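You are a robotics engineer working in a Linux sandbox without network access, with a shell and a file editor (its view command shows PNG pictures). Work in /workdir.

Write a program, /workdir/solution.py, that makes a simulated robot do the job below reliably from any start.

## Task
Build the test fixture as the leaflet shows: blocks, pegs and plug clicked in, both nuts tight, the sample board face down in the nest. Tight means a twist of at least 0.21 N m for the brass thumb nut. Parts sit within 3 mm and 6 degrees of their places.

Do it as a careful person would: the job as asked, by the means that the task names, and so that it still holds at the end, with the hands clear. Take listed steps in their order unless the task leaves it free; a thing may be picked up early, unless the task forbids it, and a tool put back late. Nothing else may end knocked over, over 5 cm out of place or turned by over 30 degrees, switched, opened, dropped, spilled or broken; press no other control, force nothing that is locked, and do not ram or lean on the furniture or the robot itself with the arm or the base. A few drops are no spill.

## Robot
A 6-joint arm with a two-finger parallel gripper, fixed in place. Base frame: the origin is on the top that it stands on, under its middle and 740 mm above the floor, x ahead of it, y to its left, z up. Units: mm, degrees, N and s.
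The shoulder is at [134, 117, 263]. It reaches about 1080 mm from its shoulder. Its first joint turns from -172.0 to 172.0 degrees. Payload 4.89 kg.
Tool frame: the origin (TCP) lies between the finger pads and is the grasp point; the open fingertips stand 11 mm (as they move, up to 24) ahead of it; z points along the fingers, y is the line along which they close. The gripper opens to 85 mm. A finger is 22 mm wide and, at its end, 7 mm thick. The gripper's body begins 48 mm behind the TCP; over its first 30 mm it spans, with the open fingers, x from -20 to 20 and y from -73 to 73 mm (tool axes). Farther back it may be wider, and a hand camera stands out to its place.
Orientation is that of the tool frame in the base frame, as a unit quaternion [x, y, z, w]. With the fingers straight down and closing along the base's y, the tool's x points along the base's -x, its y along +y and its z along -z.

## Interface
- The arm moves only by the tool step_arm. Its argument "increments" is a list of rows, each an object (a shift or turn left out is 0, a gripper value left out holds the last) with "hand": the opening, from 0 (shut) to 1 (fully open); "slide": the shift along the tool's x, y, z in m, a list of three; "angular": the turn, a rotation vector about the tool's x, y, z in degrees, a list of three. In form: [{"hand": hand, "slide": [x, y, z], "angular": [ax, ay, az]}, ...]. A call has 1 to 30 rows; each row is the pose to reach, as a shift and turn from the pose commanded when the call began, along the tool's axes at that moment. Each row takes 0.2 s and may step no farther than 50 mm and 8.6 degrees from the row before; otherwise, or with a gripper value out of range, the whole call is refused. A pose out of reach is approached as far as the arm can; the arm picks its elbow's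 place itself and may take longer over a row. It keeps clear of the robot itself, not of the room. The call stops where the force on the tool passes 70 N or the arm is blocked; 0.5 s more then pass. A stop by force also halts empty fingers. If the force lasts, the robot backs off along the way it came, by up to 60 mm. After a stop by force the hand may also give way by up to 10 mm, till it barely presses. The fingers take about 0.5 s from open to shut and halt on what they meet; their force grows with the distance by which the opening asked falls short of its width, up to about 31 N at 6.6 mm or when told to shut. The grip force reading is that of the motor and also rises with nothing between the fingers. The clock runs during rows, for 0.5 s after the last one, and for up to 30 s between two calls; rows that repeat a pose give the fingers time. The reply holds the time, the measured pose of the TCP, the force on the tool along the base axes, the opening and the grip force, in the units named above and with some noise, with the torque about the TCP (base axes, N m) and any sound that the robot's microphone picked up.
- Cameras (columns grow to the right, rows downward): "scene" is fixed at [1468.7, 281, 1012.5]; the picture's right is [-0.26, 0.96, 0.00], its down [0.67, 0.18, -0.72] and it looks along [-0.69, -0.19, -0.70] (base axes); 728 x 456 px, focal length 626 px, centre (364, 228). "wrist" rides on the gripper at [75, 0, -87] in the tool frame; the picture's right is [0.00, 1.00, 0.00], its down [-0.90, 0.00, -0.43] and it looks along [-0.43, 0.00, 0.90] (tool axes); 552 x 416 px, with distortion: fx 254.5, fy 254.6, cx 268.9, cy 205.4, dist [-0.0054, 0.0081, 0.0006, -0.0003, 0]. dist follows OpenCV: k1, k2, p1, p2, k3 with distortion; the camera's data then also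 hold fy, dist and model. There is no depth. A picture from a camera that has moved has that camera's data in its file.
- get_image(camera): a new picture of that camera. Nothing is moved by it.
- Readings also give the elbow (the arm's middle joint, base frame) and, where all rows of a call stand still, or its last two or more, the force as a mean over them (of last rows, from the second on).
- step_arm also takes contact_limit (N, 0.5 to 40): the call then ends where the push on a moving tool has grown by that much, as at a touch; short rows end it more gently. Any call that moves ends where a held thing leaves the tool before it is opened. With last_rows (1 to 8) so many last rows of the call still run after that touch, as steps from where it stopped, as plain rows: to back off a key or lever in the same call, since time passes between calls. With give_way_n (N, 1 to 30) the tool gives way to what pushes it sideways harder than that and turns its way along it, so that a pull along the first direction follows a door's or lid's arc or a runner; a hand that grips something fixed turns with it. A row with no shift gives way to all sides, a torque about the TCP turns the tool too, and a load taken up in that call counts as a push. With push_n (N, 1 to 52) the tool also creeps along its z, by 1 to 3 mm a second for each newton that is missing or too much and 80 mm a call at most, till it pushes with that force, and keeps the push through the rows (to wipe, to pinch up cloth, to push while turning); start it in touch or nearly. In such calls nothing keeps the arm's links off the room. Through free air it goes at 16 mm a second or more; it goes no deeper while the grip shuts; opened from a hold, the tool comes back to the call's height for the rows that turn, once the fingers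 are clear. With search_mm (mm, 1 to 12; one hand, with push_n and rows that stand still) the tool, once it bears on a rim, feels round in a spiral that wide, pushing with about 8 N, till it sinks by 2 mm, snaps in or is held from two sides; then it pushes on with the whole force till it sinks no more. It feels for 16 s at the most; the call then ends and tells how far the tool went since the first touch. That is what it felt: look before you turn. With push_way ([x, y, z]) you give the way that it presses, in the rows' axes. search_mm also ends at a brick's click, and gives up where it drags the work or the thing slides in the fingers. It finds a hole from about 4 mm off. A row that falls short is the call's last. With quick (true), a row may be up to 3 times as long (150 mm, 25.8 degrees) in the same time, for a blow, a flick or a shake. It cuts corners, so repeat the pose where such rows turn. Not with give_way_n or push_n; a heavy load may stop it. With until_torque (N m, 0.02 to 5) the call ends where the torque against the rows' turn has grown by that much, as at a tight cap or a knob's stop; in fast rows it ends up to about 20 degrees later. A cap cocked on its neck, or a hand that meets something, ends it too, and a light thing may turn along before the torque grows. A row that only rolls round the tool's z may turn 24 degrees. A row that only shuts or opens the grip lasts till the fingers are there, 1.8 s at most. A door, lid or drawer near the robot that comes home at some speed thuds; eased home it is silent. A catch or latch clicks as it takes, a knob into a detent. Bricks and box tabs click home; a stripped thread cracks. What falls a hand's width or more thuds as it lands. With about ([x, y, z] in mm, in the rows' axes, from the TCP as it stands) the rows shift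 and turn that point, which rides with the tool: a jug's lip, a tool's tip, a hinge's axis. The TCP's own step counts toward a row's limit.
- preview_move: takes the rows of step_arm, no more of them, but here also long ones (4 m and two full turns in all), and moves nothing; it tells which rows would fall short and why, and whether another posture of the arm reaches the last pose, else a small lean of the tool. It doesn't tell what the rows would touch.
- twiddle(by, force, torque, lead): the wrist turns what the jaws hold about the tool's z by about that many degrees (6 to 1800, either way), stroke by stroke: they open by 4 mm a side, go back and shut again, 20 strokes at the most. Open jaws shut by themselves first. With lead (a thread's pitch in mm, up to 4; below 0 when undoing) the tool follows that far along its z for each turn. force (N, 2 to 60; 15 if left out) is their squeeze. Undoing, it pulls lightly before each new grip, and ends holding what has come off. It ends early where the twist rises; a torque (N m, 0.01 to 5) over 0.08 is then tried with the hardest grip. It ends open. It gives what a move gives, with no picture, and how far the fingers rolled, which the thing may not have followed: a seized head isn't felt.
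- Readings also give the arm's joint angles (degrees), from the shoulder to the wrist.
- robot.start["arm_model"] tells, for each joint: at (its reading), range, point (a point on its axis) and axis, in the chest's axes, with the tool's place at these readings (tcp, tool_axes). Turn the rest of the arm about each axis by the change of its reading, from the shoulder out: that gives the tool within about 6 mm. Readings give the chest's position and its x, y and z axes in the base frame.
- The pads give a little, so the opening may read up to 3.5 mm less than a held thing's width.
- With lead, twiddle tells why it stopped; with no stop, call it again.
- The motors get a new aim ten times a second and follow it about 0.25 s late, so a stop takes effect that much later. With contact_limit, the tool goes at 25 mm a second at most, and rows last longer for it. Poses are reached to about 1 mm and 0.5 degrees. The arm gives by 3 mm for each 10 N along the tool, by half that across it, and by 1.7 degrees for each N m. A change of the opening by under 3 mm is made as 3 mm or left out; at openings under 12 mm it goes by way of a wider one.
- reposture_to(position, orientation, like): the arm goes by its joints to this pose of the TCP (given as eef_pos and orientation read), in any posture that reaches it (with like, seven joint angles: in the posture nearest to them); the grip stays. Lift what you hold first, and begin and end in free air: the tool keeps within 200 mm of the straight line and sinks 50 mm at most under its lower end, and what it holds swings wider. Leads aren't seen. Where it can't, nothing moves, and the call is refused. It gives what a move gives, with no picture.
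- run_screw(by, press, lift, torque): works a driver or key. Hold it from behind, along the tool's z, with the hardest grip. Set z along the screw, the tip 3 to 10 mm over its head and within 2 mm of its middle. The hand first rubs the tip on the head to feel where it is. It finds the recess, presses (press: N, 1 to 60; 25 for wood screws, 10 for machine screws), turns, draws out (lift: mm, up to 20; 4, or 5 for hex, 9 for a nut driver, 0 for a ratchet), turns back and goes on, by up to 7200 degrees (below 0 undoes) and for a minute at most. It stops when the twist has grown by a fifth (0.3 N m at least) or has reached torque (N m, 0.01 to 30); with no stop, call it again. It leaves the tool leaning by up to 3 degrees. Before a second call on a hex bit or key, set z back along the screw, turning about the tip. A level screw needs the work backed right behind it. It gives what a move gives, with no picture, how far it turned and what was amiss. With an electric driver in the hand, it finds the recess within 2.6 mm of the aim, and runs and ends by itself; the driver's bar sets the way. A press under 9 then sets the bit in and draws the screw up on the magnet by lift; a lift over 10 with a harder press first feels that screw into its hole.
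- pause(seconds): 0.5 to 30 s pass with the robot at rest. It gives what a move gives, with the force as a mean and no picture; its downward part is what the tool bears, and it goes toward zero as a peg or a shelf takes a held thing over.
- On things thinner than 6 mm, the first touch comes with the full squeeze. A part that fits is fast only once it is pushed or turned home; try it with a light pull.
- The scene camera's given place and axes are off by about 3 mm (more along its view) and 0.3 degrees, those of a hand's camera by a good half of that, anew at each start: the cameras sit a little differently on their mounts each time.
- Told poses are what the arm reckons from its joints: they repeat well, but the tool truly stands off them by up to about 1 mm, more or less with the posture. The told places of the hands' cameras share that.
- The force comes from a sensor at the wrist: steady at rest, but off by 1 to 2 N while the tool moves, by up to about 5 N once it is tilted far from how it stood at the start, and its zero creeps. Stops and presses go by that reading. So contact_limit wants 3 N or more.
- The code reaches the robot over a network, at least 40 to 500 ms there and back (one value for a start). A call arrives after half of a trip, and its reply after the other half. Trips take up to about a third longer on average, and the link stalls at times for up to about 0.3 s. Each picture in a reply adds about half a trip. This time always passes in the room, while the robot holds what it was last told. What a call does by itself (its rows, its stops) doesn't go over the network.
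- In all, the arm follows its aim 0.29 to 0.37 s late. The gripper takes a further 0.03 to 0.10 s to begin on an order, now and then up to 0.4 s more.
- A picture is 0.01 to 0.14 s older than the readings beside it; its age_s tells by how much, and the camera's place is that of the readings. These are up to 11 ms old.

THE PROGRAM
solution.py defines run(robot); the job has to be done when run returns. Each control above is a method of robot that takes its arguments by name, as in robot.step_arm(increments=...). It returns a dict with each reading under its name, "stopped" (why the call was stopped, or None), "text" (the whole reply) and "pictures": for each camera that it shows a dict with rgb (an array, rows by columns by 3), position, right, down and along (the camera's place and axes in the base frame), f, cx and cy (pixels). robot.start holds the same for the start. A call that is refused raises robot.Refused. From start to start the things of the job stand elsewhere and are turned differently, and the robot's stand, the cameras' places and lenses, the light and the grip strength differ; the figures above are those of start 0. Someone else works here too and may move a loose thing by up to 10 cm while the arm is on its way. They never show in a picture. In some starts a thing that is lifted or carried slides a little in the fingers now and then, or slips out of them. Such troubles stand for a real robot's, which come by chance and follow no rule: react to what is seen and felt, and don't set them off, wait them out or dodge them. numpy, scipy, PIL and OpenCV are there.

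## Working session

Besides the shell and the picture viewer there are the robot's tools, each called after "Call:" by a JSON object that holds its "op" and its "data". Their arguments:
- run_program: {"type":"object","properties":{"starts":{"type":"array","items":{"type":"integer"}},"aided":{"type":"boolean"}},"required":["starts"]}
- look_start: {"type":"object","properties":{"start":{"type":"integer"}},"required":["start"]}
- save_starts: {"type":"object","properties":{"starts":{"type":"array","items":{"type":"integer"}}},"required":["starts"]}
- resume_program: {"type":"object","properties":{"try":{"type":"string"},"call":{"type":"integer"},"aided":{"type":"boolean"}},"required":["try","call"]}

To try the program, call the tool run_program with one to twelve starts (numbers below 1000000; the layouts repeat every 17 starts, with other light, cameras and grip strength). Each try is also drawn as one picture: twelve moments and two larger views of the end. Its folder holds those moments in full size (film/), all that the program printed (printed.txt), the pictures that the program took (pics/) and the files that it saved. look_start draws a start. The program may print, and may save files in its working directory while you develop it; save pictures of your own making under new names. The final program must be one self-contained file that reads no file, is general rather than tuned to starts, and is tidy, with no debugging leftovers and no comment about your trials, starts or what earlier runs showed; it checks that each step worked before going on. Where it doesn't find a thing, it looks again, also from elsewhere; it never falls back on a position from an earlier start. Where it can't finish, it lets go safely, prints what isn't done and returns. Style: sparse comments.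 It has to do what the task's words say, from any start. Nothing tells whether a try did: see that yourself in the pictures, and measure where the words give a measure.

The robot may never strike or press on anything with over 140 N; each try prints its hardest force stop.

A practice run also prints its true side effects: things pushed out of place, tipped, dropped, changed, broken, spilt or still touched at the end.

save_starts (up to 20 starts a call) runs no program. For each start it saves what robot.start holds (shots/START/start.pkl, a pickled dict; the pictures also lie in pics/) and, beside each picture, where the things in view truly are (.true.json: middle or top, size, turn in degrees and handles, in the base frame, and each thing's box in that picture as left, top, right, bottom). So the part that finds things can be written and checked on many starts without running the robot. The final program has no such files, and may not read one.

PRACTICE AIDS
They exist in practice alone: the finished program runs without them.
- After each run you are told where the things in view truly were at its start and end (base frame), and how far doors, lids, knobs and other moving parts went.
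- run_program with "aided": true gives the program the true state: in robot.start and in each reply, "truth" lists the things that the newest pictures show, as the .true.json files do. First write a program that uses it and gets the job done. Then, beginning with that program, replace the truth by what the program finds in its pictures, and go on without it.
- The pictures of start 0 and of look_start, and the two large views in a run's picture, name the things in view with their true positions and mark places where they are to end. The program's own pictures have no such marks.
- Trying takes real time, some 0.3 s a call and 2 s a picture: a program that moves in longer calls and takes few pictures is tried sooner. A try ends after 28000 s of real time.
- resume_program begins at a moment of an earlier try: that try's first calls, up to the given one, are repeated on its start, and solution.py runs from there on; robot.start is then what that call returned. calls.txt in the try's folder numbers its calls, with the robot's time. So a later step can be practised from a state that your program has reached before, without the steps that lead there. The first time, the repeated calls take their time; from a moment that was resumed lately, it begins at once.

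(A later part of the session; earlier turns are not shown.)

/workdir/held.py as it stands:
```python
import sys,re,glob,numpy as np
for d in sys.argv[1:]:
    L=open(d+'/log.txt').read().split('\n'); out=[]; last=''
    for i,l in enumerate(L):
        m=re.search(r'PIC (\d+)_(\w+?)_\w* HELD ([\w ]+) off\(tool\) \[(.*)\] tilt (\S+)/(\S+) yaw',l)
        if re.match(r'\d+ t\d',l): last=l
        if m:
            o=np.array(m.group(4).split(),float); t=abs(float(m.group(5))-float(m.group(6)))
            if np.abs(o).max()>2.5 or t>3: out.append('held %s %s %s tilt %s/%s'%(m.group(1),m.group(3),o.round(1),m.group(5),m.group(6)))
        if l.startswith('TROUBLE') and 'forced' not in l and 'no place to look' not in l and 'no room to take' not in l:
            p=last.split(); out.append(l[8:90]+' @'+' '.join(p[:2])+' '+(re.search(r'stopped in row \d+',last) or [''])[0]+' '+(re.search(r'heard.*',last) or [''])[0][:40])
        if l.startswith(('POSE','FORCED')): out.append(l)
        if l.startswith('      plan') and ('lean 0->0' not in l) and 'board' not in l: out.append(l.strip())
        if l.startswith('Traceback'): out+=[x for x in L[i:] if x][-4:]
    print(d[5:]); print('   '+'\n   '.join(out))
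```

Call:
{"op": "run_program", "data": {"starts": [17,25,26,22], "aided": true}}

```text
start 17: the program ran to its end; ended at 989 s after 435 calls; force stops 0; side effects: none; picture: runs/033_start17/film.png
truly, at the start (base frame, mm): nest plate middle [645.0, 337.0, 16.0], turned 25.0 degrees; green spring middle [683.0, 158.0, 19.0], turned 41.0 degrees; green spring middle [713.0, 184.0, 19.0], turned 41.0 degrees; green spring middle [743.0, 210.0, 19.0], turned 41.0 degrees; green spring middle [774.0, 236.0, 19.0], turned 41.0 degrees; sample board middle [284.0, -3.0, 19.0], turned -61.0 degrees; red probe block middle [318.0, -185.0, 23.0], turned 43.0 degrees; yellow probe block middle [374.0, -134.0, 23.0], turned 43.0 degrees; blue probe block middle [262.0, -236.0, 23.0], turned 43.0 degrees; coil coupler middle [290.0, -211.0, 19.0], turned 43.0 degrees; brass thumb nut middle [842.0, 229.0, 21.0], turned 41.0 degrees; brass thumb nut middle [810.0, 267.0, 21.0], turned 41.0 degrees; white guide peg middle [715.0, 120.0, 18.0], turned 41.0 degrees; white guide peg middle [745.0, 146.0, 18.0], turned 41.0 degrees; white guide peg middle [776.0, 172.0, 18.0], turned 41.0 degrees; white guide peg middle [806.0, 198.0, 18.0], turned 41.0 degrees
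truly, at the end (base frame, mm): nest plate middle [452.0, 70.0, 72.0], turned 45.0 degrees; green spring middle [545.0, 92.0, 45.0], turned 45.0 degrees; green spring middle [474.0, 163.0, 45.0], turned 45.0 degrees; sample board middle [452.0, 71.0, 71.0], turned 135.0 degrees; brass thumb nut middle [431.0, -21.0, 73.0], turned 21.0 degrees; brass thumb nut middle [474.0, 163.0, 73.0], turned -11.0 degrees; white guide peg middle [406.0, 74.0, 71.0], turned -135.0 degrees; white guide peg middle [457.0, 23.0, 71.0], turned -45.0 degrees; white guide peg middle [460.0, 104.0, 71.0], turned 45.0 degrees; white guide peg middle [499.0, 66.0, 71.0], turned -45.0 degrees; coding plug middle [540.0, 158.0, 47.0], turned 45.0 degrees; sample rest middle [284.0, -3.0, 7.0], turned 29.0 degrees; probe block holder middle [318.0, -185.0, 7.0], turned 43.0 degrees; leaflet middle [306.0, 357.0, 133.0], turned 39.0 degrees; spring holder middle [763.0, 194.0, 7.0], turned 40.0 degrees
The fixture is built.

start 25: the program ran to its end; ended at 1059 s after 463 calls; force stops 0; side effects: none; picture: runs/033_start25/film.png
truly, at the start (base frame, mm): nest plate middle [259.0, -206.0, 16.0], turned 99.0 degrees; green spring middle [425.0, -308.0, 19.0], turned 94.0 degrees; green spring middle [423.0, -268.0, 19.0], turned 94.0 degrees; green spring middle [420.0, -229.0, 19.0], turned 94.0 degrees; green spring middle [417.0, -189.0, 19.0], turned 94.0 degrees; sample board middle [157.0, -648.0, 19.0], turned -7.0 degrees; red probe block middle [367.0, -779.0, 23.0], turned 90.0 degrees; yellow probe block middle [367.0, -703.0, 23.0], turned 90.0 degrees; blue probe block middle [367.0, -855.0, 23.0], turned 90.0 degrees; coil coupler middle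 [367.0, -817.0, 19.0], turned 90.0 degrees; brass thumb nut middle [463.0, -138.0, 21.0], turned 94.0 degrees; brass thumb nut middle [414.0, -142.0, 21.0], turned 94.0 degrees; white guide peg middle [475.0, -305.0, 18.0], turned 94.0 degrees; white guide peg middle [473.0, -265.0, 18.0], turned 94.0 degrees; white guide peg middle [470.0, -225.0, 18.0], turned 94.0 degrees; white guide peg middle [467.0, -185.0, 18.0], turned 94.0 degrees
truly, at the end (base frame, mm): nest plate middle [320.0, -480.0, 72.0], turned 90.0 degrees; sample board middle [321.0, -480.0, 71.0], turned -180.0 degrees; brass thumb nut middle [370.0, -560.0, 73.0], turned 66.0 degrees; brass thumb nut middle [270.0, -400.0, 73.0], turned 66.0 degrees; white guide peg middle [285.0, -510.0, 71.0], turned 90.0 degrees; white guide peg middle [356.0, -510.0, 71.0], turned 90.0 degrees; white guide peg middle [301.0, -450.0, 71.0], turned 91.0 degrees; white guide peg middle [356.0, -450.0, 71.0], turned 90.0 degrees; coding plug middle [320.0, -356.0, 47.0], turned 90.0 degrees; sample rest middle [157.0, -648.0, 7.0], turned 83.0 degrees; leaflet middle [4.0, -494.0, 133.0], turned 88.0 degrees; spring holder middle [444.0, -222.0, 7.0], turned 94.0 degrees; probe block holder middle [367.0, -779.0, 7.0], turned 90.0 degrees
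The fixture is built.

start 26: the program ran to its end; ended at 1174 s after 432 calls; force stops 0; side effects: none; picture: runs/033_start26/film.png
truly, at the start (base frame, mm): nest plate middle [622.0, 386.0, 16.0], turned 30.0 degrees; green spring middle [673.0, 225.0, 19.0], turned 40.0 degrees; green spring middle [703.0, 251.0, 19.0], turned 40.0 degrees; green spring middle [734.0, 276.0, 19.0], turned 40.0 degrees; green spring middle [765.0, 302.0, 19.0], turned 40.0 degrees; sample board middle [274.0, -43.0, 19.0], turned -21.0 degrees; red probe block middle [300.0, -223.0, 23.0], turned 66.0 degrees; yellow probe block middle [331.0, -154.0, 23.0], turned 66.0 degrees; blue probe block middle [269.0, -293.0, 23.0], turned 66.0 degrees; coil coupler middle [285.0, -258.0, 19.0], turned 66.0 degrees; brass thumb nut middle [833.0, 293.0, 21.0], turned 40.0 degrees; brass thumb nut middle [801.0, 332.0, 21.0], turned 40.0 degrees; white guide peg middle [705.0, 187.0, 18.0], turned 40.0 degrees; white guide peg middle [735.0, 212.0, 18.0], turned 40.0 degrees; white guide peg middle [766.0, 238.0, 18.0], turned 40.0 degrees; white guide peg middle [797.0, 263.0, 18.0], turned 40.0 degrees
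truly, at the end (base frame, mm): nest plate middle [452.0, 70.0, 72.0], turned 45.0 degrees; green spring middle [360.0, 49.0, 45.0], turned 45.0 degrees; green spring middle [474.0, 163.0, 45.0], turned 45.0 degrees; sample board middle [453.0, 71.0, 71.0], turned 135.0 degrees; brass thumb nut middle [431.0, -21.0, 73.0], turned 20.0 degrees; brass thumb nut middle [474.0, 163.0, 73.0], turned 19.0 degrees; white guide peg middle [406.0, 74.0, 71.0], turned -134.0 degrees; white guide peg middle [456.0, 24.0, 71.0], turned -45.0 degrees; white guide peg middle [460.0, 105.0, 71.0], turned 44.0 degrees; white guide peg middle [499.0, 66.0, 71.0], turned -45.0 degrees; coding plug middle [540.0, 158.0, 47.0], turned 45.0 degrees; leaflet middle [343.0, 282.0, 133.0], turned 45.0 degrees
The fixture is built.

start 22: the program ran to its end; ended at 1286 s after 498 calls; force stops 0; side effects: none; picture: runs/033_start22/film.png
truly, at the start (base frame, mm): nest plate middle [654.0, 379.0, 16.0], turned 73.0 degrees; green spring middle [662.0, 114.0, 19.0], turned 43.0 degrees; green spring middle [691.0, 141.0, 19.0], turned 43.0 degrees; green spring middle [720.0, 169.0, 19.0], turned 43.0 degrees; green spring middle [749.0, 196.0, 19.0], turned 43.0 degrees; sample board middle [227.0, -99.0, 19.0], turned -40.0 degrees; red probe block middle [437.0, -157.0, 23.0], turned 39.0 degrees; yellow probe block middle [496.0, -109.0, 23.0], turned 39.0 degrees; blue probe block middle [378.0, -205.0, 23.0], turned 39.0 degrees; coil coupler middle [407.0, -181.0, 19.0], turned 39.0 degrees; brass thumb nut middle [818.0, 191.0, 21.0], turned 43.0 degrees; brass thumb nut middle [784.0, 228.0, 21.0], turned 43.0 degrees; white guide peg middle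 [696.0, 77.0, 18.0], turned 43.0 degrees; white guide peg middle [725.0, 105.0, 18.0], turned 43.0 degrees; white guide peg middle [754.0, 132.0, 18.0], turned 43.0 degrees; white guide peg middle [783.0, 159.0, 18.0], turned 43.0 degrees
truly, at the end (base frame, mm): nest plate middle [452.0, 70.0, 72.0], turned 45.0 degrees; green spring middle [361.0, 49.0, 45.0], turned 45.0 degrees; green spring middle [545.0, 91.0, 45.0], turned 45.0 degrees; green spring middle [474.0, 162.0, 45.0], turned 46.0 degrees; sample board middle [453.0, 71.0, 71.0], turned 135.0 degrees; yellow probe block middle [444.0, 62.0, 43.0], turned 45.0 degrees; brass thumb nut middle [431.0, -21.0, 73.0], turned 18.0 degrees; brass thumb nut middle [474.0, 163.0, 73.0], turned 19.0 degrees; white guide peg middle [406.0, 75.0, 71.0], turned -45.0 degrees; white guide peg middle [456.0, 24.0, 71.0], turned -45.0 degrees; white guide peg middle [460.0, 105.0, 71.0], turned 45.0 degrees; white guide peg middle [499.0, 66.0, 71.0], turned -45.0 degrees; coding plug middle [540.0, 158.0, 47.0], turned 45.0 degrees; leaflet middle [272.0, 317.0, 133.0], turned 54.0 degrees
The fixture is built.
```

```bash
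cd /workdir && python held.py runs/033_* | cut -c1-170; grep -c tucked runs/033_*/log.txt
```

```text
033_start17
   plan spring 1 84 w16 cost 8.0 lean 8->8 goal tilt 0 tucked 0.2s
   FORCED nothing: turned 2301 twist 0.26
   FORCED nothing: turned 2301 twist 0.25
   plan peg 1 196 w14 cost 16.0 lean 16->16 goal tilt 0 tucked 0.8s
   plan peg 3 196 w14 cost 25.0 lean 25->25 goal tilt 0 tucked 0.6s
   held 045 board [-3.5  0.8 -0.1] tilt 0/0
033_start22
   plan spring 1 84 w16 cost 8.0 lean 8->8 goal tilt 0 tucked 0.4s
   plan plate 10 w14 cost 20.0 lean 20->20 goal tilt 0 tucked 0.3s
   Lost ('the plate was not gripped',) take<fetch<thread_on @157 t401  
   POSE plate 3 q2.32 [653. 376.  16.] tilt 0 err [-0.2 -0.   0. ] true tilt 0 32s
   plan plate 10 w14 cost 20.0 lean 20->20 goal tilt 0 tucked 0.2s
   FORCED nothing: turned 2311 twist 0.20
   FORCED nothing: turned 2305 twist 0.19
   plan peg 1 196 w14 cost 12.5 lean 8->8 goal tilt 0 tucked 2.7s
   plan peg 3 196 w14 cost 16.0 lean 16->16 goal tilt 0 tucked 0.3s
033_start25
   plan spring 1 84 w16 cost 8.0 lean 8->8 goal tilt 0 tucked 1.2s
   Trouble ('no free way',) travel<carry<lower<thread_on @75 t200  
   POSE spring 3 q2.86 [ 462. -460.   11.] tilt 0 err [-0.4  0.5  0. ] true tilt 0 7s
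   plan spring 1 84 w16 cost 8.0 lean 8->8 goal tilt 0 tucked 0.6s
   FORCED nothing: turned 2304 twist 0.22
   FORCED nothing: turned 2316 twist -0.03
   plan peg 1 196 w14 cost 16.0 lean 16->16 goal tilt 0 tucked 8.8s
033_start26
   plan spring 1 84 w16 cost 8.0 lean 8->8 goal tilt 0 tucked 0.2s
   Lost ('the plate was not gripped',) take<fetch<thread_on @152 t397  
   POSE plate 3 q2.15 [673. 429.  16.] tilt 0 err [0.2 0.  0. ] true tilt 0 32s
   FORCED nothing: turned 2184 twist 0.44
   FORCED nothing: turned 2212 twist 0.40
   plan peg 1 196 w14 cost 16.0 lean 16->16 goal tilt 0 tucked 0.5s
   plan peg 3 196 w14 cost 25.0 lean 25->25 goal tilt 0 tucked 0.6s
   held 057 board [-4.2 -0.9 -1.1] tilt 178/180
runs/033_start17/log.txt:6
runs/033_start22/log.txt:8
runs/033_start25/log.txt:5
runs/033_start26/log.txt:6
```

View /workdir/runs/033_start22/film.png

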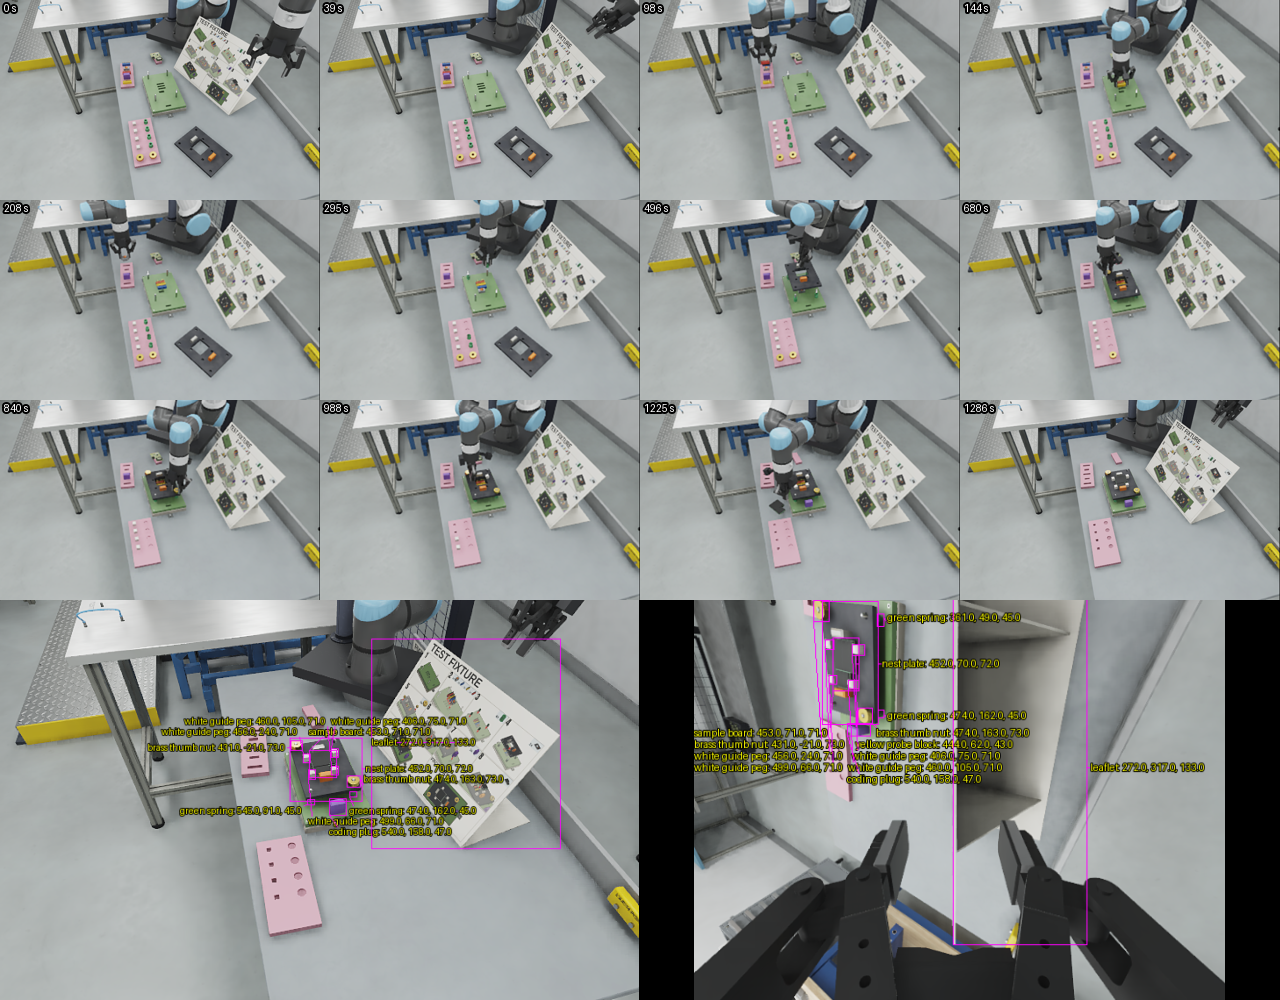

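```bash
cd /workdir && ./mk.sh && wc -l src/*.py solution.py && cat mk.sh && tail -30 solution.py
```

```text
   336 src/a_geometry.py
   132 src/b_arm.py
   261 src/c_eye.py
   111 src/d_find.py
   169 src/d_pose.py
   233 src/e_bench.py
    51 src/ex1.py
    13 src/ex10.py
    64 src/ex11.py
    33 src/ex12.py
    15 src/ex13.py
    32 src/ex14.py
    25 src/ex15.py
    28 src/ex2.py
    37 src/ex3.py
    36 src/ex4.py
    29 src/ex5.py
    26 src/ex6.py
    23 src/ex7.py
    21 src/ex8.py
    37 src/ex9.py
   183 src/f_hand.py
   335 src/g_job.py
   159 src/lib0.py
   113 src/z_dev.py
  1873 solution.py
  4375 total
#!/bin/sh
cd /workdir; cat src/[a-y]_*.py > solution.py; [ "$1" = final ] || cat src/z_dev.py >> solution.py; python -m pyflakes solution.py 2>/dev/null | grep -v redefinition; python -c "import ast;ast.parse(open('solution.py').read())"
_fetch2 = Hand.fetch
def _move_fetch(self, name, grips, goals):
    if not hasattr(self, 'rng2'): self.rng2 = np.random.default_rng(int(abs(self.robot.start['pictures']['scene']['position'][1] * 1000))); self.moved = set()
    thing = self.in_tray.get(name, name)
    if name not in self.moved and self.rng2.random() < MOVE * (3 if thing in ('plate', 'board') else 1) and thing in OUTLINES and self.at[thing][2, 3] < 25:
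        self.moved.add(name); a, d = self.rng2.uniform(0, 360), self.rng2.uniform(15, 100); P = self.at[thing]
        new = shift(*P[:3, 3]) @ turn('z', a) @ shift(d) @ turn('z', self.rng2.uniform(-20, 20) - a) @ rotation(P)
        if least_gap(self.room.solids(('table', 'rest', thing, *self.in_tray)), balls(apply(new, part_points(thing)), 0)) > 3:
            log('FORCED MOVE', thing, name, '%.0f' % d); self.move_to(thing, new)
    return _fetch2(self, name, grips, goals)
Hand.fetch = _move_fetch
_tighten = Job.tighten
def _new_tighten(self, *a):
    _tighten(self, *a); log('FORCED nothing: turned %.0f twist %.2f' % (self.turned, self.arm.torque[2]))
Job.tighten = _new_tighten
_carry = Hand.carry
def _new_carry(self, *a):
    r = _carry(self, *a)
    if 'truth' in self.robot.start: self.snap()
    return r
Hand.carry = _new_carry
_tinit = Trouble.__init__
def _new_tinit(self, *a):
    log('TROUBLE', type(self).__name__, a, _where()); _tinit(self, *a)
Trouble.__init__ = _new_tinit
def run(robot):
    try:
        _run(_Spy(robot))
    except Exception:
        print(traceback.format_exc().split('\n')[-2]); log(traceback.format_exc())
```

```bash
cd /workdir && cat src/a_geometry.py src/b_arm.py
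```

```text
"""Builds the test fixture: blocks, springs, nest plate, nuts, pegs, plug and sample board."""
from contextlib import suppress
from functools import lru_cache
from itertools import islice, product

import cv2
import numpy as np
from numpy.linalg import inv, norm
from scipy.optimize import least_squares
from scipy.spatial.transform import Rotation


class Trouble(Exception):
    """A step did not work out."""


class Lost(Trouble):
    """A part has left the fingers, or is not where it was."""


class Cramped(Trouble):
    """A part cannot be taken as it lies."""


class Stuck(Trouble):
    """Trying again would not help."""


# ---------------------------------------------------------------- poses (4 x 4, mm, degrees)

def shift(x=0.0, y=0.0, z=0.0):
    pose = np.eye(4)
    pose[:3, 3] = x, y, z
    return pose


def turn(axis, degrees):
    i, j = {'x': (1, 2), 'y': (2, 0), 'z': (0, 1)}[axis]
    c, s = np.cos(np.radians(degrees)), np.sin(np.radians(degrees))
    pose = np.eye(4)
    pose[i, i], pose[i, j], pose[j, i], pose[j, j] = c, -s, s, c
    return pose


def nudge(six):
    pose = shift(*six[:3])
    pose[:3, :3] = Rotation.from_rotvec(six[3:6], degrees=True).as_matrix()
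    return pose


def between(a, b):
    step = inv(a) @ b
    return np.r_[step[:3, 3], Rotation.from_matrix(step[:3, :3]).as_rotvec(degrees=True)]


def flat(x, y, yaw, z=0.0):
    return shift(x, y, z) @ turn('z', yaw)


def raised(pose, dz):
    return shift(z=dz) @ pose


def rotation(pose):
    return shift(*-pose[:3, 3]) @ pose


def apply(pose, points):
    return np.asarray(points, float) @ pose[:3, :3].T + pose[:3, 3]


def yaw_of(pose):
    return np.degrees(np.arctan2(pose[1, 0], pose[0, 0]))


def wrap(degrees, period=360):
    return (degrees + period / 2) % period - period / 2


def slant(a, b):
    """The angle between the ways that are up for a thing in two poses."""
    return np.degrees(np.arccos(np.clip(a[2, :3] @ b[2, :3], -1, 1)))


def apart(a, b):
    return norm(a[:2, 3] - b[:2, 3])


def straight(a, b, step, twist):
    move = between(a, b)
    n = int(np.ceil(max(norm(move[:3]) / step, norm(move[3:]) / twist, 1e-6)))
    return [a @ nudge(move * k / n) for k in range(1, n + 1)]


DOWN = turn('y', 180)


# ---------------------------------------------------------------- the arm and its hand

SHOULDER = np.array([60.0, 0.0, 263.0])
UPPER, FORE, SIDE, WRIST, TOOL = 425.0, 392.0, 134.0, 100.0, 242.0
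JOINT_RANGE = np.array([[-165, -85, 6, -61, -160, -172], [165, 105, 157, 262, 160, 172]])
LENS = shift(75, 0, -87) @ turn('y', -25.5)


def forward(q):
    """The tool's pose and the arm's corner points for the six joint angles."""
    waist = shift(*SHOULDER) @ turn('z', q[0])
    upper = waist @ turn('y', q[1])
    fore = upper @ shift(z=UPPER) @ turn('y', q[2])
    wrist = fore @ shift(0, SIDE, FORE) @ turn('y', -q[3])
    tool = wrist @ shift(x=WRIST) @ turn('x', 90 - q[4]) @ DOWN @ turn('z', q[5]) @ shift(z=TOOL)
    corners = [apply(upper, [0, SIDE, 0]), apply(fore, [0, SIDE, 0]), fore[:3, 3],
               apply(fore, [0, 0, FORE]), wrist[:3, 3], apply(wrist, [WRIST, 0, 0])]
    return tool, np.array(corners)


def inverse(pose, tucked=False):
    """The joint angles for a tool pose, elbow up; None where there are none.

    A tucked wrist points back at the robot, which lets the hand come nearer to the stand.
    """
    centre = apply(pose, [0, 0, -TOOL]) - SHOULDER
    radius = norm(centre[:2])
    if radius < SIDE + 5:
        return None
    waist = np.degrees(np.arctan2(centre[1], centre[0]) - np.arcsin(SIDE / radius))
    local = turn('z', -waist) @ pose
    z, side = local[:3, 2], -1 if tucked else 1
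    swing = side * np.degrees(np.arccos(np.clip(z[1], -1, 1)))
    pitch = np.degrees(np.arctan2(-side * z[0], -side * z[2]))
    roll = yaw_of(inv(turn('y', pitch) @ turn('x', 90 - swing) @ DOWN) @ local)
    x, _, h = apply(turn('z', -waist), centre) - WRIST * turn('y', pitch)[:3, 0]
    cosine = (x * x + h * h - UPPER ** 2 - FORE ** 2) / (2 * UPPER * FORE)
    if abs(cosine) > 1:
        return None
    elbow = np.arccos(cosine)
    lift = np.degrees(np.arctan2(x, h) - np.arctan2(FORE * np.sin(elbow), UPPER + FORE * cosine))
    elbow = np.degrees(elbow)
    return np.array([waist, lift, elbow, (lift + elbow - pitch + 76) % 360 - 76, swing, roll])


def in_range(q):
    return q is not None and (JOINT_RANGE[0] <= q).all() and (q <= JOINT_RANGE[1]).all() and abs(q[4]) > 20


def tip_ahead(opening):
    """How far the fingertips stand ahead of the TCP."""
    return np.sqrt(57.15 ** 2 - (opening / 2 - 5.5) ** 2) - 32.8


def finger_boxes(opening):
    """Each as two opposite corners in the tool frame; the two fingertips come first."""
    y, z = opening / 2, tip_ahead(opening)
    one = [((-11, y, z - 20), (11, y + 7.5, z)), ((-11, y, z - 38), (11, y + 15, z - 20)),
           ((-15, y + 4, z - 62), (15, y + 32, z - 38)), ((-20, 8, -92), (20, max(y + 32, 64), z - 62))]
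    return [np.array(box) * (1, side, 1) for box in one for side in (1, -1)]


def skin(box, spacing):
    low, high = np.min(box, axis=0), np.max(box, axis=0)
    axes = [np.linspace(a, b, int(np.ceil((b - a) / spacing)) + 1) for a, b in zip(low, high)]
    points = np.array(list(product(*axes)))
    return points[((points == low) | (points == high)).any(axis=1)]


def balls(points, radius):
    return np.c_[points, np.full(len(points), radius)]


@lru_cache(maxsize=None)
def hand_balls(opening):
    """The hand as balls (x, y, z, radius) whose radii include a safety margin."""
    fingers = finger_boxes(opening)
    boxes = [(box, 5, 0.0) for box in fingers[:2]] + [(box, 7, 1.0) for box in fingers[2:4]]
    boxes += [(box, 9, 2.5) for box in fingers[4:]]
    boxes += [(((-20, -30, -80), (20, 30, -48)), 10, 2.5), (((-50, -22, -122), (-30, 22, -78)), 10, 3.0),
              (((58, -22, -110), (90, 22, -74)), 10, 4.0)]
    axis = [(0, 0, z) for z in range(-260, -95, 15)]
    return np.vstack([balls(skin(box, gap), radius) for box, gap, radius in boxes] + [balls(axis, 46)])


def arm_balls(q):
    """The links; the last 18 balls are the wrist."""
    corners = forward(q)[1]
    return np.vstack([balls(np.linspace(*corners[k:k + 2], 9), radius) for k, radius in enumerate((62, 70, 58, 56, 54))])


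def housing_balls(waist):
    """The shoulder's housing, which stands out to the arm's left."""
    angle = np.radians(np.arange(0, 360, 30))
    cap = np.c_[42 * np.cos(angle), np.full(12, 185), 42 * np.sin(angle)]
    frame = shift(*SHOULDER) @ turn('z', waist)
    return np.vstack([balls(apply(frame, cap), 28), balls(apply(frame, [(0, y, 0) for y in range(0, 135, 22)]), 66)])


# ---------------------------------------------------------------- the kit

def prism(lx, ly, z0, z1, x=0.0, y=0.0, round_=False):
    return x, y, z0, z1, lx, ly, round_


def disc(diameter, z0, z1, x=0.0, y=0.0):
    return prism(diameter, diameter, z0, z1, x, y, True)


BASE_TOP, TRAY_TOP, PLATE_THICK, SPRING_HIGH, TONGUE = 34.0, 14.0, 10.0, 22.0, 8.0
NEST_X = -17.5
THREADED = ((-97.5, -50.0), (62.5, 50.0))
PLAIN = ((-97.5, 50.0), (62.5, -50.0))
SLOTS = {'red': (-46.5, 0, 8.5, 36.5), 'yellow': (-29.5, 0, 8.5, 36.5), 'blue': (-12.5, 0, 8.5, 36.5),
         'coupler': (10.5, -8, 12.6, 24.6), 'plug': (106.5, 0, 8.5, 24.5)}
SOCKETS = ((-30, 36), (-30, -36), (30, 19), (30, -36))
BLOCK = [prism(12, 44, 0, 14), prism(8, 36, -8, 0), prism(3, 38, 14, 26)]
SHAPES = {
    'stand': [prism(298, 376, 0, 113, 5, -35), disc(176, 0, 345, 60, 0)],
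    'column': [disc(60, 0, 1500, -90, -160)],
    'table': [prism(4000, 4000, -200, 0)],
    'base': [prism(250, 155, 0, BASE_TOP), prism(28, 26, 0, 8, -138), prism(28, 26, 0, 8, 138)]
            + [disc(8, BASE_TOP, 82, *at) for at in THREADED] + [disc(8, BASE_TOP, 75, *at) for at in PLAIN],
    'plate': [prism(190, 130, 0, 10), prism(14, 30, 10, 32, -50, 0), prism(14, 30, 10, 32, 50, -7),
              prism(8, 56, 10, 15, -40, 0)],
    'leaflet': [prism(426, 306, -8, 2, 0, 150)],
    'block tray': [prism(200, 70, 0, TRAY_TOP)],
    'spring tray': [prism(220, 100, 0, 13)],
    'rest': [prism(110, 42, 0, TRAY_TOP)],
    'red': BLOCK, 'yellow': BLOCK, 'blue': BLOCK,
    'coupler': [prism(20, 32, 0, 14), prism(12, 24, -8, 0), disc(16, 14, 17)],
    'plug': [prism(16, 34, 0, 31), prism(8, 24, -8, 0), prism(12, 30, 31, 34)],
    'peg': [prism(14, 14, 0, 13), prism(8, 8, -8, 0), prism(11, 11, 13, 16)],
    'spring': [disc(15, 0, SPRING_HIGH)],
    'nut': [disc(27.5, 5, 15), disc(15, 0, 5)],
    'board': [prism(51.3, 56, -2, 2, -16.35, 0), prism(32.7, 39, -2, 2, 25.65, 8.5),
              prism(25, 36, 2, 7, 26.5, 8.5), prism(12, 16, 2, 8.5, 3.7, -20.3)],
}
POCKETS = {
    'block tray': {name: (38 * k - 76, 0, 14) for k, name in enumerate(('blue', 'coupler', 'red', 'plug', 'yellow'))},
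    'spring tray': {**{f'spring {k + 1}': (40 * k - 85, 25, 8) for k in range(4)},
                    **{f'peg {k + 1}': (40 * k - 85, -25, 14) for k in range(4)},
                    'nut 1': (82.5, -25, 13), 'nut 2': (82.5, 25, 13)},
}
FIXED = ('stand', 'column', 'table')
SUPPORTS = ('base', 'plate', 'block tray', 'spring tray', 'rest')
EASEL = shift(z=7) @ turn('x', 60)
FACE_DOWN = shift(z=6.4) @ turn('y', -5.2) @ turn('x', 181.6)


def kind_of(name):
    return name.rstrip(' 0123456789')


def part_points(kind, spacing=8):
    return np.vstack([skin(((x - lx / 2, y - ly / 2, z0), (x + lx / 2, y + ly / 2, z1)), spacing)
                      for x, y, z0, z1, lx, ly, _ in SHAPES[kind]])


def middle_of(kind):
    points = part_points(kind)
    return (points.min(axis=0) + points.max(axis=0)) / 2


def solids_of(things):
    """The prisms of things given as {name: pose}: their inverse poses, half sizes and corner radii."""
    rows = [(inv(pose @ shift(x, y, (z0 + z1) / 2)), (lx / 2, ly / 2, (z1 - z0) / 2), lx / 2 * round_)
            for name, pose in things.items() for x, y, z0, z1, lx, ly, round_ in SHAPES[kind_of(name)]]
    return [np.array(column) for column in zip(*rows)]


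def distances(points, frames, half, corner):
    """The signed distance of each point from each solid."""
    out = np.abs(points @ frames[:, :3, :3].transpose(0, 2, 1) + frames[:, None, :3, 3]) - half[:, None]
    side, top = out[..., :2] + corner[:, None, None], out[..., 2]
    side = norm(np.maximum(side, 0), axis=2) + np.minimum(side.max(axis=2), 0) - corner[:, None]
    return np.hypot(np.maximum(side, 0), np.maximum(top, 0)) + np.minimum(np.maximum(side, top), 0)


def least_gap(solids, spheres):
    """The least distance between the spheres and the solids, up to 40 mm."""
    middle = spheres[:, :3].mean(axis=0)
    reach = (norm(spheres[:, :3] - middle, axis=1) + spheres[:, 3]).max()
    near = distances(middle[None], *solids)[:, 0] < reach + 40
    if not near.any():
        return 40.0
    return min(40.0, (distances(spheres[:, :3], *(column[near] for column in solids)) - spheres[:, 3]).min())


class Room:
    """Where the things are, and how near the arm comes to them."""

    def __init__(self):
        self.at = {name: np.eye(4) for name in FIXED}

    def solids(self, without=()):
        return solids_of({name: pose for name, pose in self.at.items() if name not in without})

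    def floors(self, point):
        """The heights of the level tops at or next to a point."""
        return [0.0] + [self.at[name][2, 3] + SHAPES[name][0][3] for name in SUPPORTS
                        if name in self.at and not self.off([name], 12)(point)]

    def off(self, names, margin=0):
        """A test for points that do not lie over the named things."""
        def test(points):
            free = True
            for name in names:
                if name in self.at:
                    x, y, _, _, lx, ly, _ = SHAPES[kind_of(name)][0]
                    local = apply(inv(self.at[name]), points)
                    free &= (np.abs(local[..., :2] - (x, y)) > (lx / 2 + margin, ly / 2 + margin)).any(axis=-1)
            return free & np.ones(points.shape[:-1], bool)
        return test

    def clearance(self, poses, opening, load=None, without=(), tucked=False):
        """The least gap of hand, load and arm over the tool poses; very negative if one is out of reach."""
        joints = [inverse(pose, tucked) for pose in poses]
        if not all(in_range(q) for q in joints):
            return -1000.0
        for_hand, for_arm = self.solids(without), self.solids((*without, 'stand'))
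        hand = hand_balls(round(opening))
        if load is not None:
            hand = np.vstack([hand, load])
        least = 40.0
        for pose, q in zip(poses, joints):
            placed = np.c_[apply(pose, hand[:, :3]), hand[:, 3]]
            arm = arm_balls(q)
            body = np.vstack([housing_balls(q[0]), arm[:-18]])
            own = norm(placed[::4, None, :3] - body[:, :3], axis=2) - placed[::4, 3:] - body[:, 3]
            least = min(least, least_gap(for_hand, placed), least_gap(for_arm, arm[1:]), own.min() + (-9 if tucked else 14))
            if least < -10:
                break
        return least


def shoulder_gap(leaflet, waists=range(-170, 171, 5)):
    """How near the shoulder's housing comes to the leaflet at these angles of the first joint."""
    return least_gap(solids_of({'leaflet': leaflet}), np.vstack([housing_balls(waist) for waist in waists]))


# ---------------------------------------------------------------- moving

class Arm:
    def __init__(self, robot, room):
        self.robot, self.room = robot, room
        self.load, self.tucked = None, False
        self.take(robot.start)
        self.aim = self.pose

    def take(self, reply):
        self.reply = reply
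        self.pose = shift(*reply['eef_pos'])
        self.pose[:3, :3] = Rotation.from_quat(reply['orientation']).as_matrix()
        self.opening = reply['opening']
        self.force, self.torque = np.array(reply['wrist_force']), np.array(reply['torque'])

    def heard(self, word):
        return any(word in line for line in self.reply['text'].split('\n') if 'heard' in line)

    def call(self, poses, opening=None, **options):
        """One call through the tool poses; returns why it stopped, or None."""
        rows = [{'slide': (move[:3] / 1000).tolist(), 'angular': move[3:].tolist()}
                for move in (between(self.aim, pose) for pose in poses)]
        if opening is not None:
            for row, width in zip(rows, np.broadcast_to(opening, len(rows))):
                row['hand'] = float(np.clip(width / 85, 0, 1))
        before = self.opening
        self.take(self.robot.step_arm(increments=rows, **options))
        text, stopped = self.reply['text'], self.reply['stopped']
        off = between(poses[-1], self.pose)
        if not stopped and 'out of reach' in text:
            stopped = 'out of reach'
        astray = norm(off[:3]) > 4 or norm(off[3:]) > 2
        self.aim = self.pose if stopped or astray or 'commanded pose' in text or 'push_n' in options else poses[-1]
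        if self.load is not None and opening is None and (self.opening < before - 4 or 'left' in (stopped or '')):
            raise Lost('it left the fingers')
        if stopped and 'passed its limit' in stopped:
            raise Trouble('the hand ran into something')
        return stopped

    def follow(self, poses, opening=None, **options):
        for k in range(0, len(poses), 28):
            stopped = self.call(poses[k:k + 28], opening, **options)
            if stopped:
                return stopped
        return None

    def line(self, goal, step=20, twist=6, rest=0, **options):
        return self.follow(straight(self.aim, goal, step, twist) + [goal] * rest, **options)

    def settle(self, goal, **options):
        """Goes straight to the goal and takes out what is left of the error."""
        if self.line(goal, step=12, rest=1, **options):
            raise Trouble('something is in the way')
        for _ in range(3):
            off = between(goal, self.pose)
            if np.abs(self.pose[:3, 3] - goal[:3, 3]).max() < 0.62 and np.abs(off[3:]).max() < 0.45:
                break
            self.aim = self.pose
            self.line(goal, rest=1)

    def set_opening(self, opening):
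        self.call([self.aim], opening)

    def grasp(self, width):
        """Shuts the fingers gently; True if they then hold something of this width."""
        self.call([self.aim] * 3, [width + 3, max(width - 0.5, 12.5), 0])
        return -4 < self.opening - width < 2.5

    def route(self, goal, opening):
        """Tool poses to the goal through free air: up, across by the joints, and down."""
        def clear(poses):
            return self.room.clearance(poses, opening, self.load, tucked=self.tucked)

        start, best, found = self.aim, -99, None
        need = min(2, clear([start]) - 1, clear([goal]) - 1)
        for lift, bow in product((0, 25, 50, 90, 140, 200, 280), (0, 40)):
            level = min(start[2, 3], goal[2, 3]) + lift
            first, last = (raised(end, max(0, level - end[2, 3])) for end in (start, goal))
            q0, q1 = self.joints(first), self.joints(last)
            if q0 is None or q1 is None:
                continue
            up, across, down = straight(start, first, 25, 8), self.sweep(q0, q1, bow), straight(last, goal, 25, 8)
            gap = clear(across) if min(pose[2, 3] for pose in across) > level - lift * 0.6 - 12 else -99
            if gap >= need and gap - lift / 100 > best and clear(up + down) >= need:
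                best, found = gap - lift / 100, up + [first] * (len(up) > 1) + across + [last] * (len(down) > 1) + down
                if gap >= 14:
                    break
        return found

    @staticmethod
    def sweep(q0, q1, bow):
        count = int(np.abs(q1 - q0).max() / 7) + 2
        while True:
            way = [raised(forward(q0 + t * (q1 - q0))[0], bow * np.sin(np.pi * t)) for t in np.linspace(0, 1, count)]
            steps = np.array([between(a, b) for a, b in zip(way, way[1:])])
            if norm(steps[:, :3], axis=1).max() <= 34 and norm(steps[:, 3:], axis=1).max() <= 7.5:
                return way[1:]
            count += 1 + count // 5

    def travel(self, goal, opening=None, tucked=False):
        if tucked != self.tucked:
            self.turn_wrist_over(opening)
        way = self.route(goal, max(self.opening, opening or 0))
        if way is None:
            raise Trouble('no free way')
        stopped = self.follow(way + [goal], opening)
        if stopped:
            raise Trouble(stopped)

    def turn_wrist_over(self, opening):
        """Changes between the outward and the tucked wrist, high over the bench and with an empty hand."""
        now = self.joints(self.aim)
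        before = np.array([now[0], 5, 100, 15, np.copysign(24, now[4]), now[5] / 2])
        after = before * (1, 1, 1, 1, -1, 1)
        self.travel(forward(before)[0], opening, self.tucked)
        goal = forward(after)[0]
        self.take(self.robot.reposture_to(position=goal[:3, 3].tolist(), like=np.insert(after, 2, 0).tolist(),
                                          orientation=Rotation.from_matrix(goal[:3, :3]).as_quat().tolist()))
        self.aim, self.tucked = self.pose, self.reply['joint angles'][5] < 0

    def joints(self, pose):
        return inverse(pose, self.tucked)

    def effort(self, *poses, tucked=False):
        """The joint travel through the poses in degrees, endless at or near full stretch."""
        joints = [self.joints(self.aim)] + [inverse(pose, tucked) for pose in poses]
        if not all(in_range(q) and q[2] > 24 for q in joints[1:]):
            return np.inf
        return sum(np.abs(b - a).max() for a, b in zip(joints, joints[1:]) if a is not None)
```

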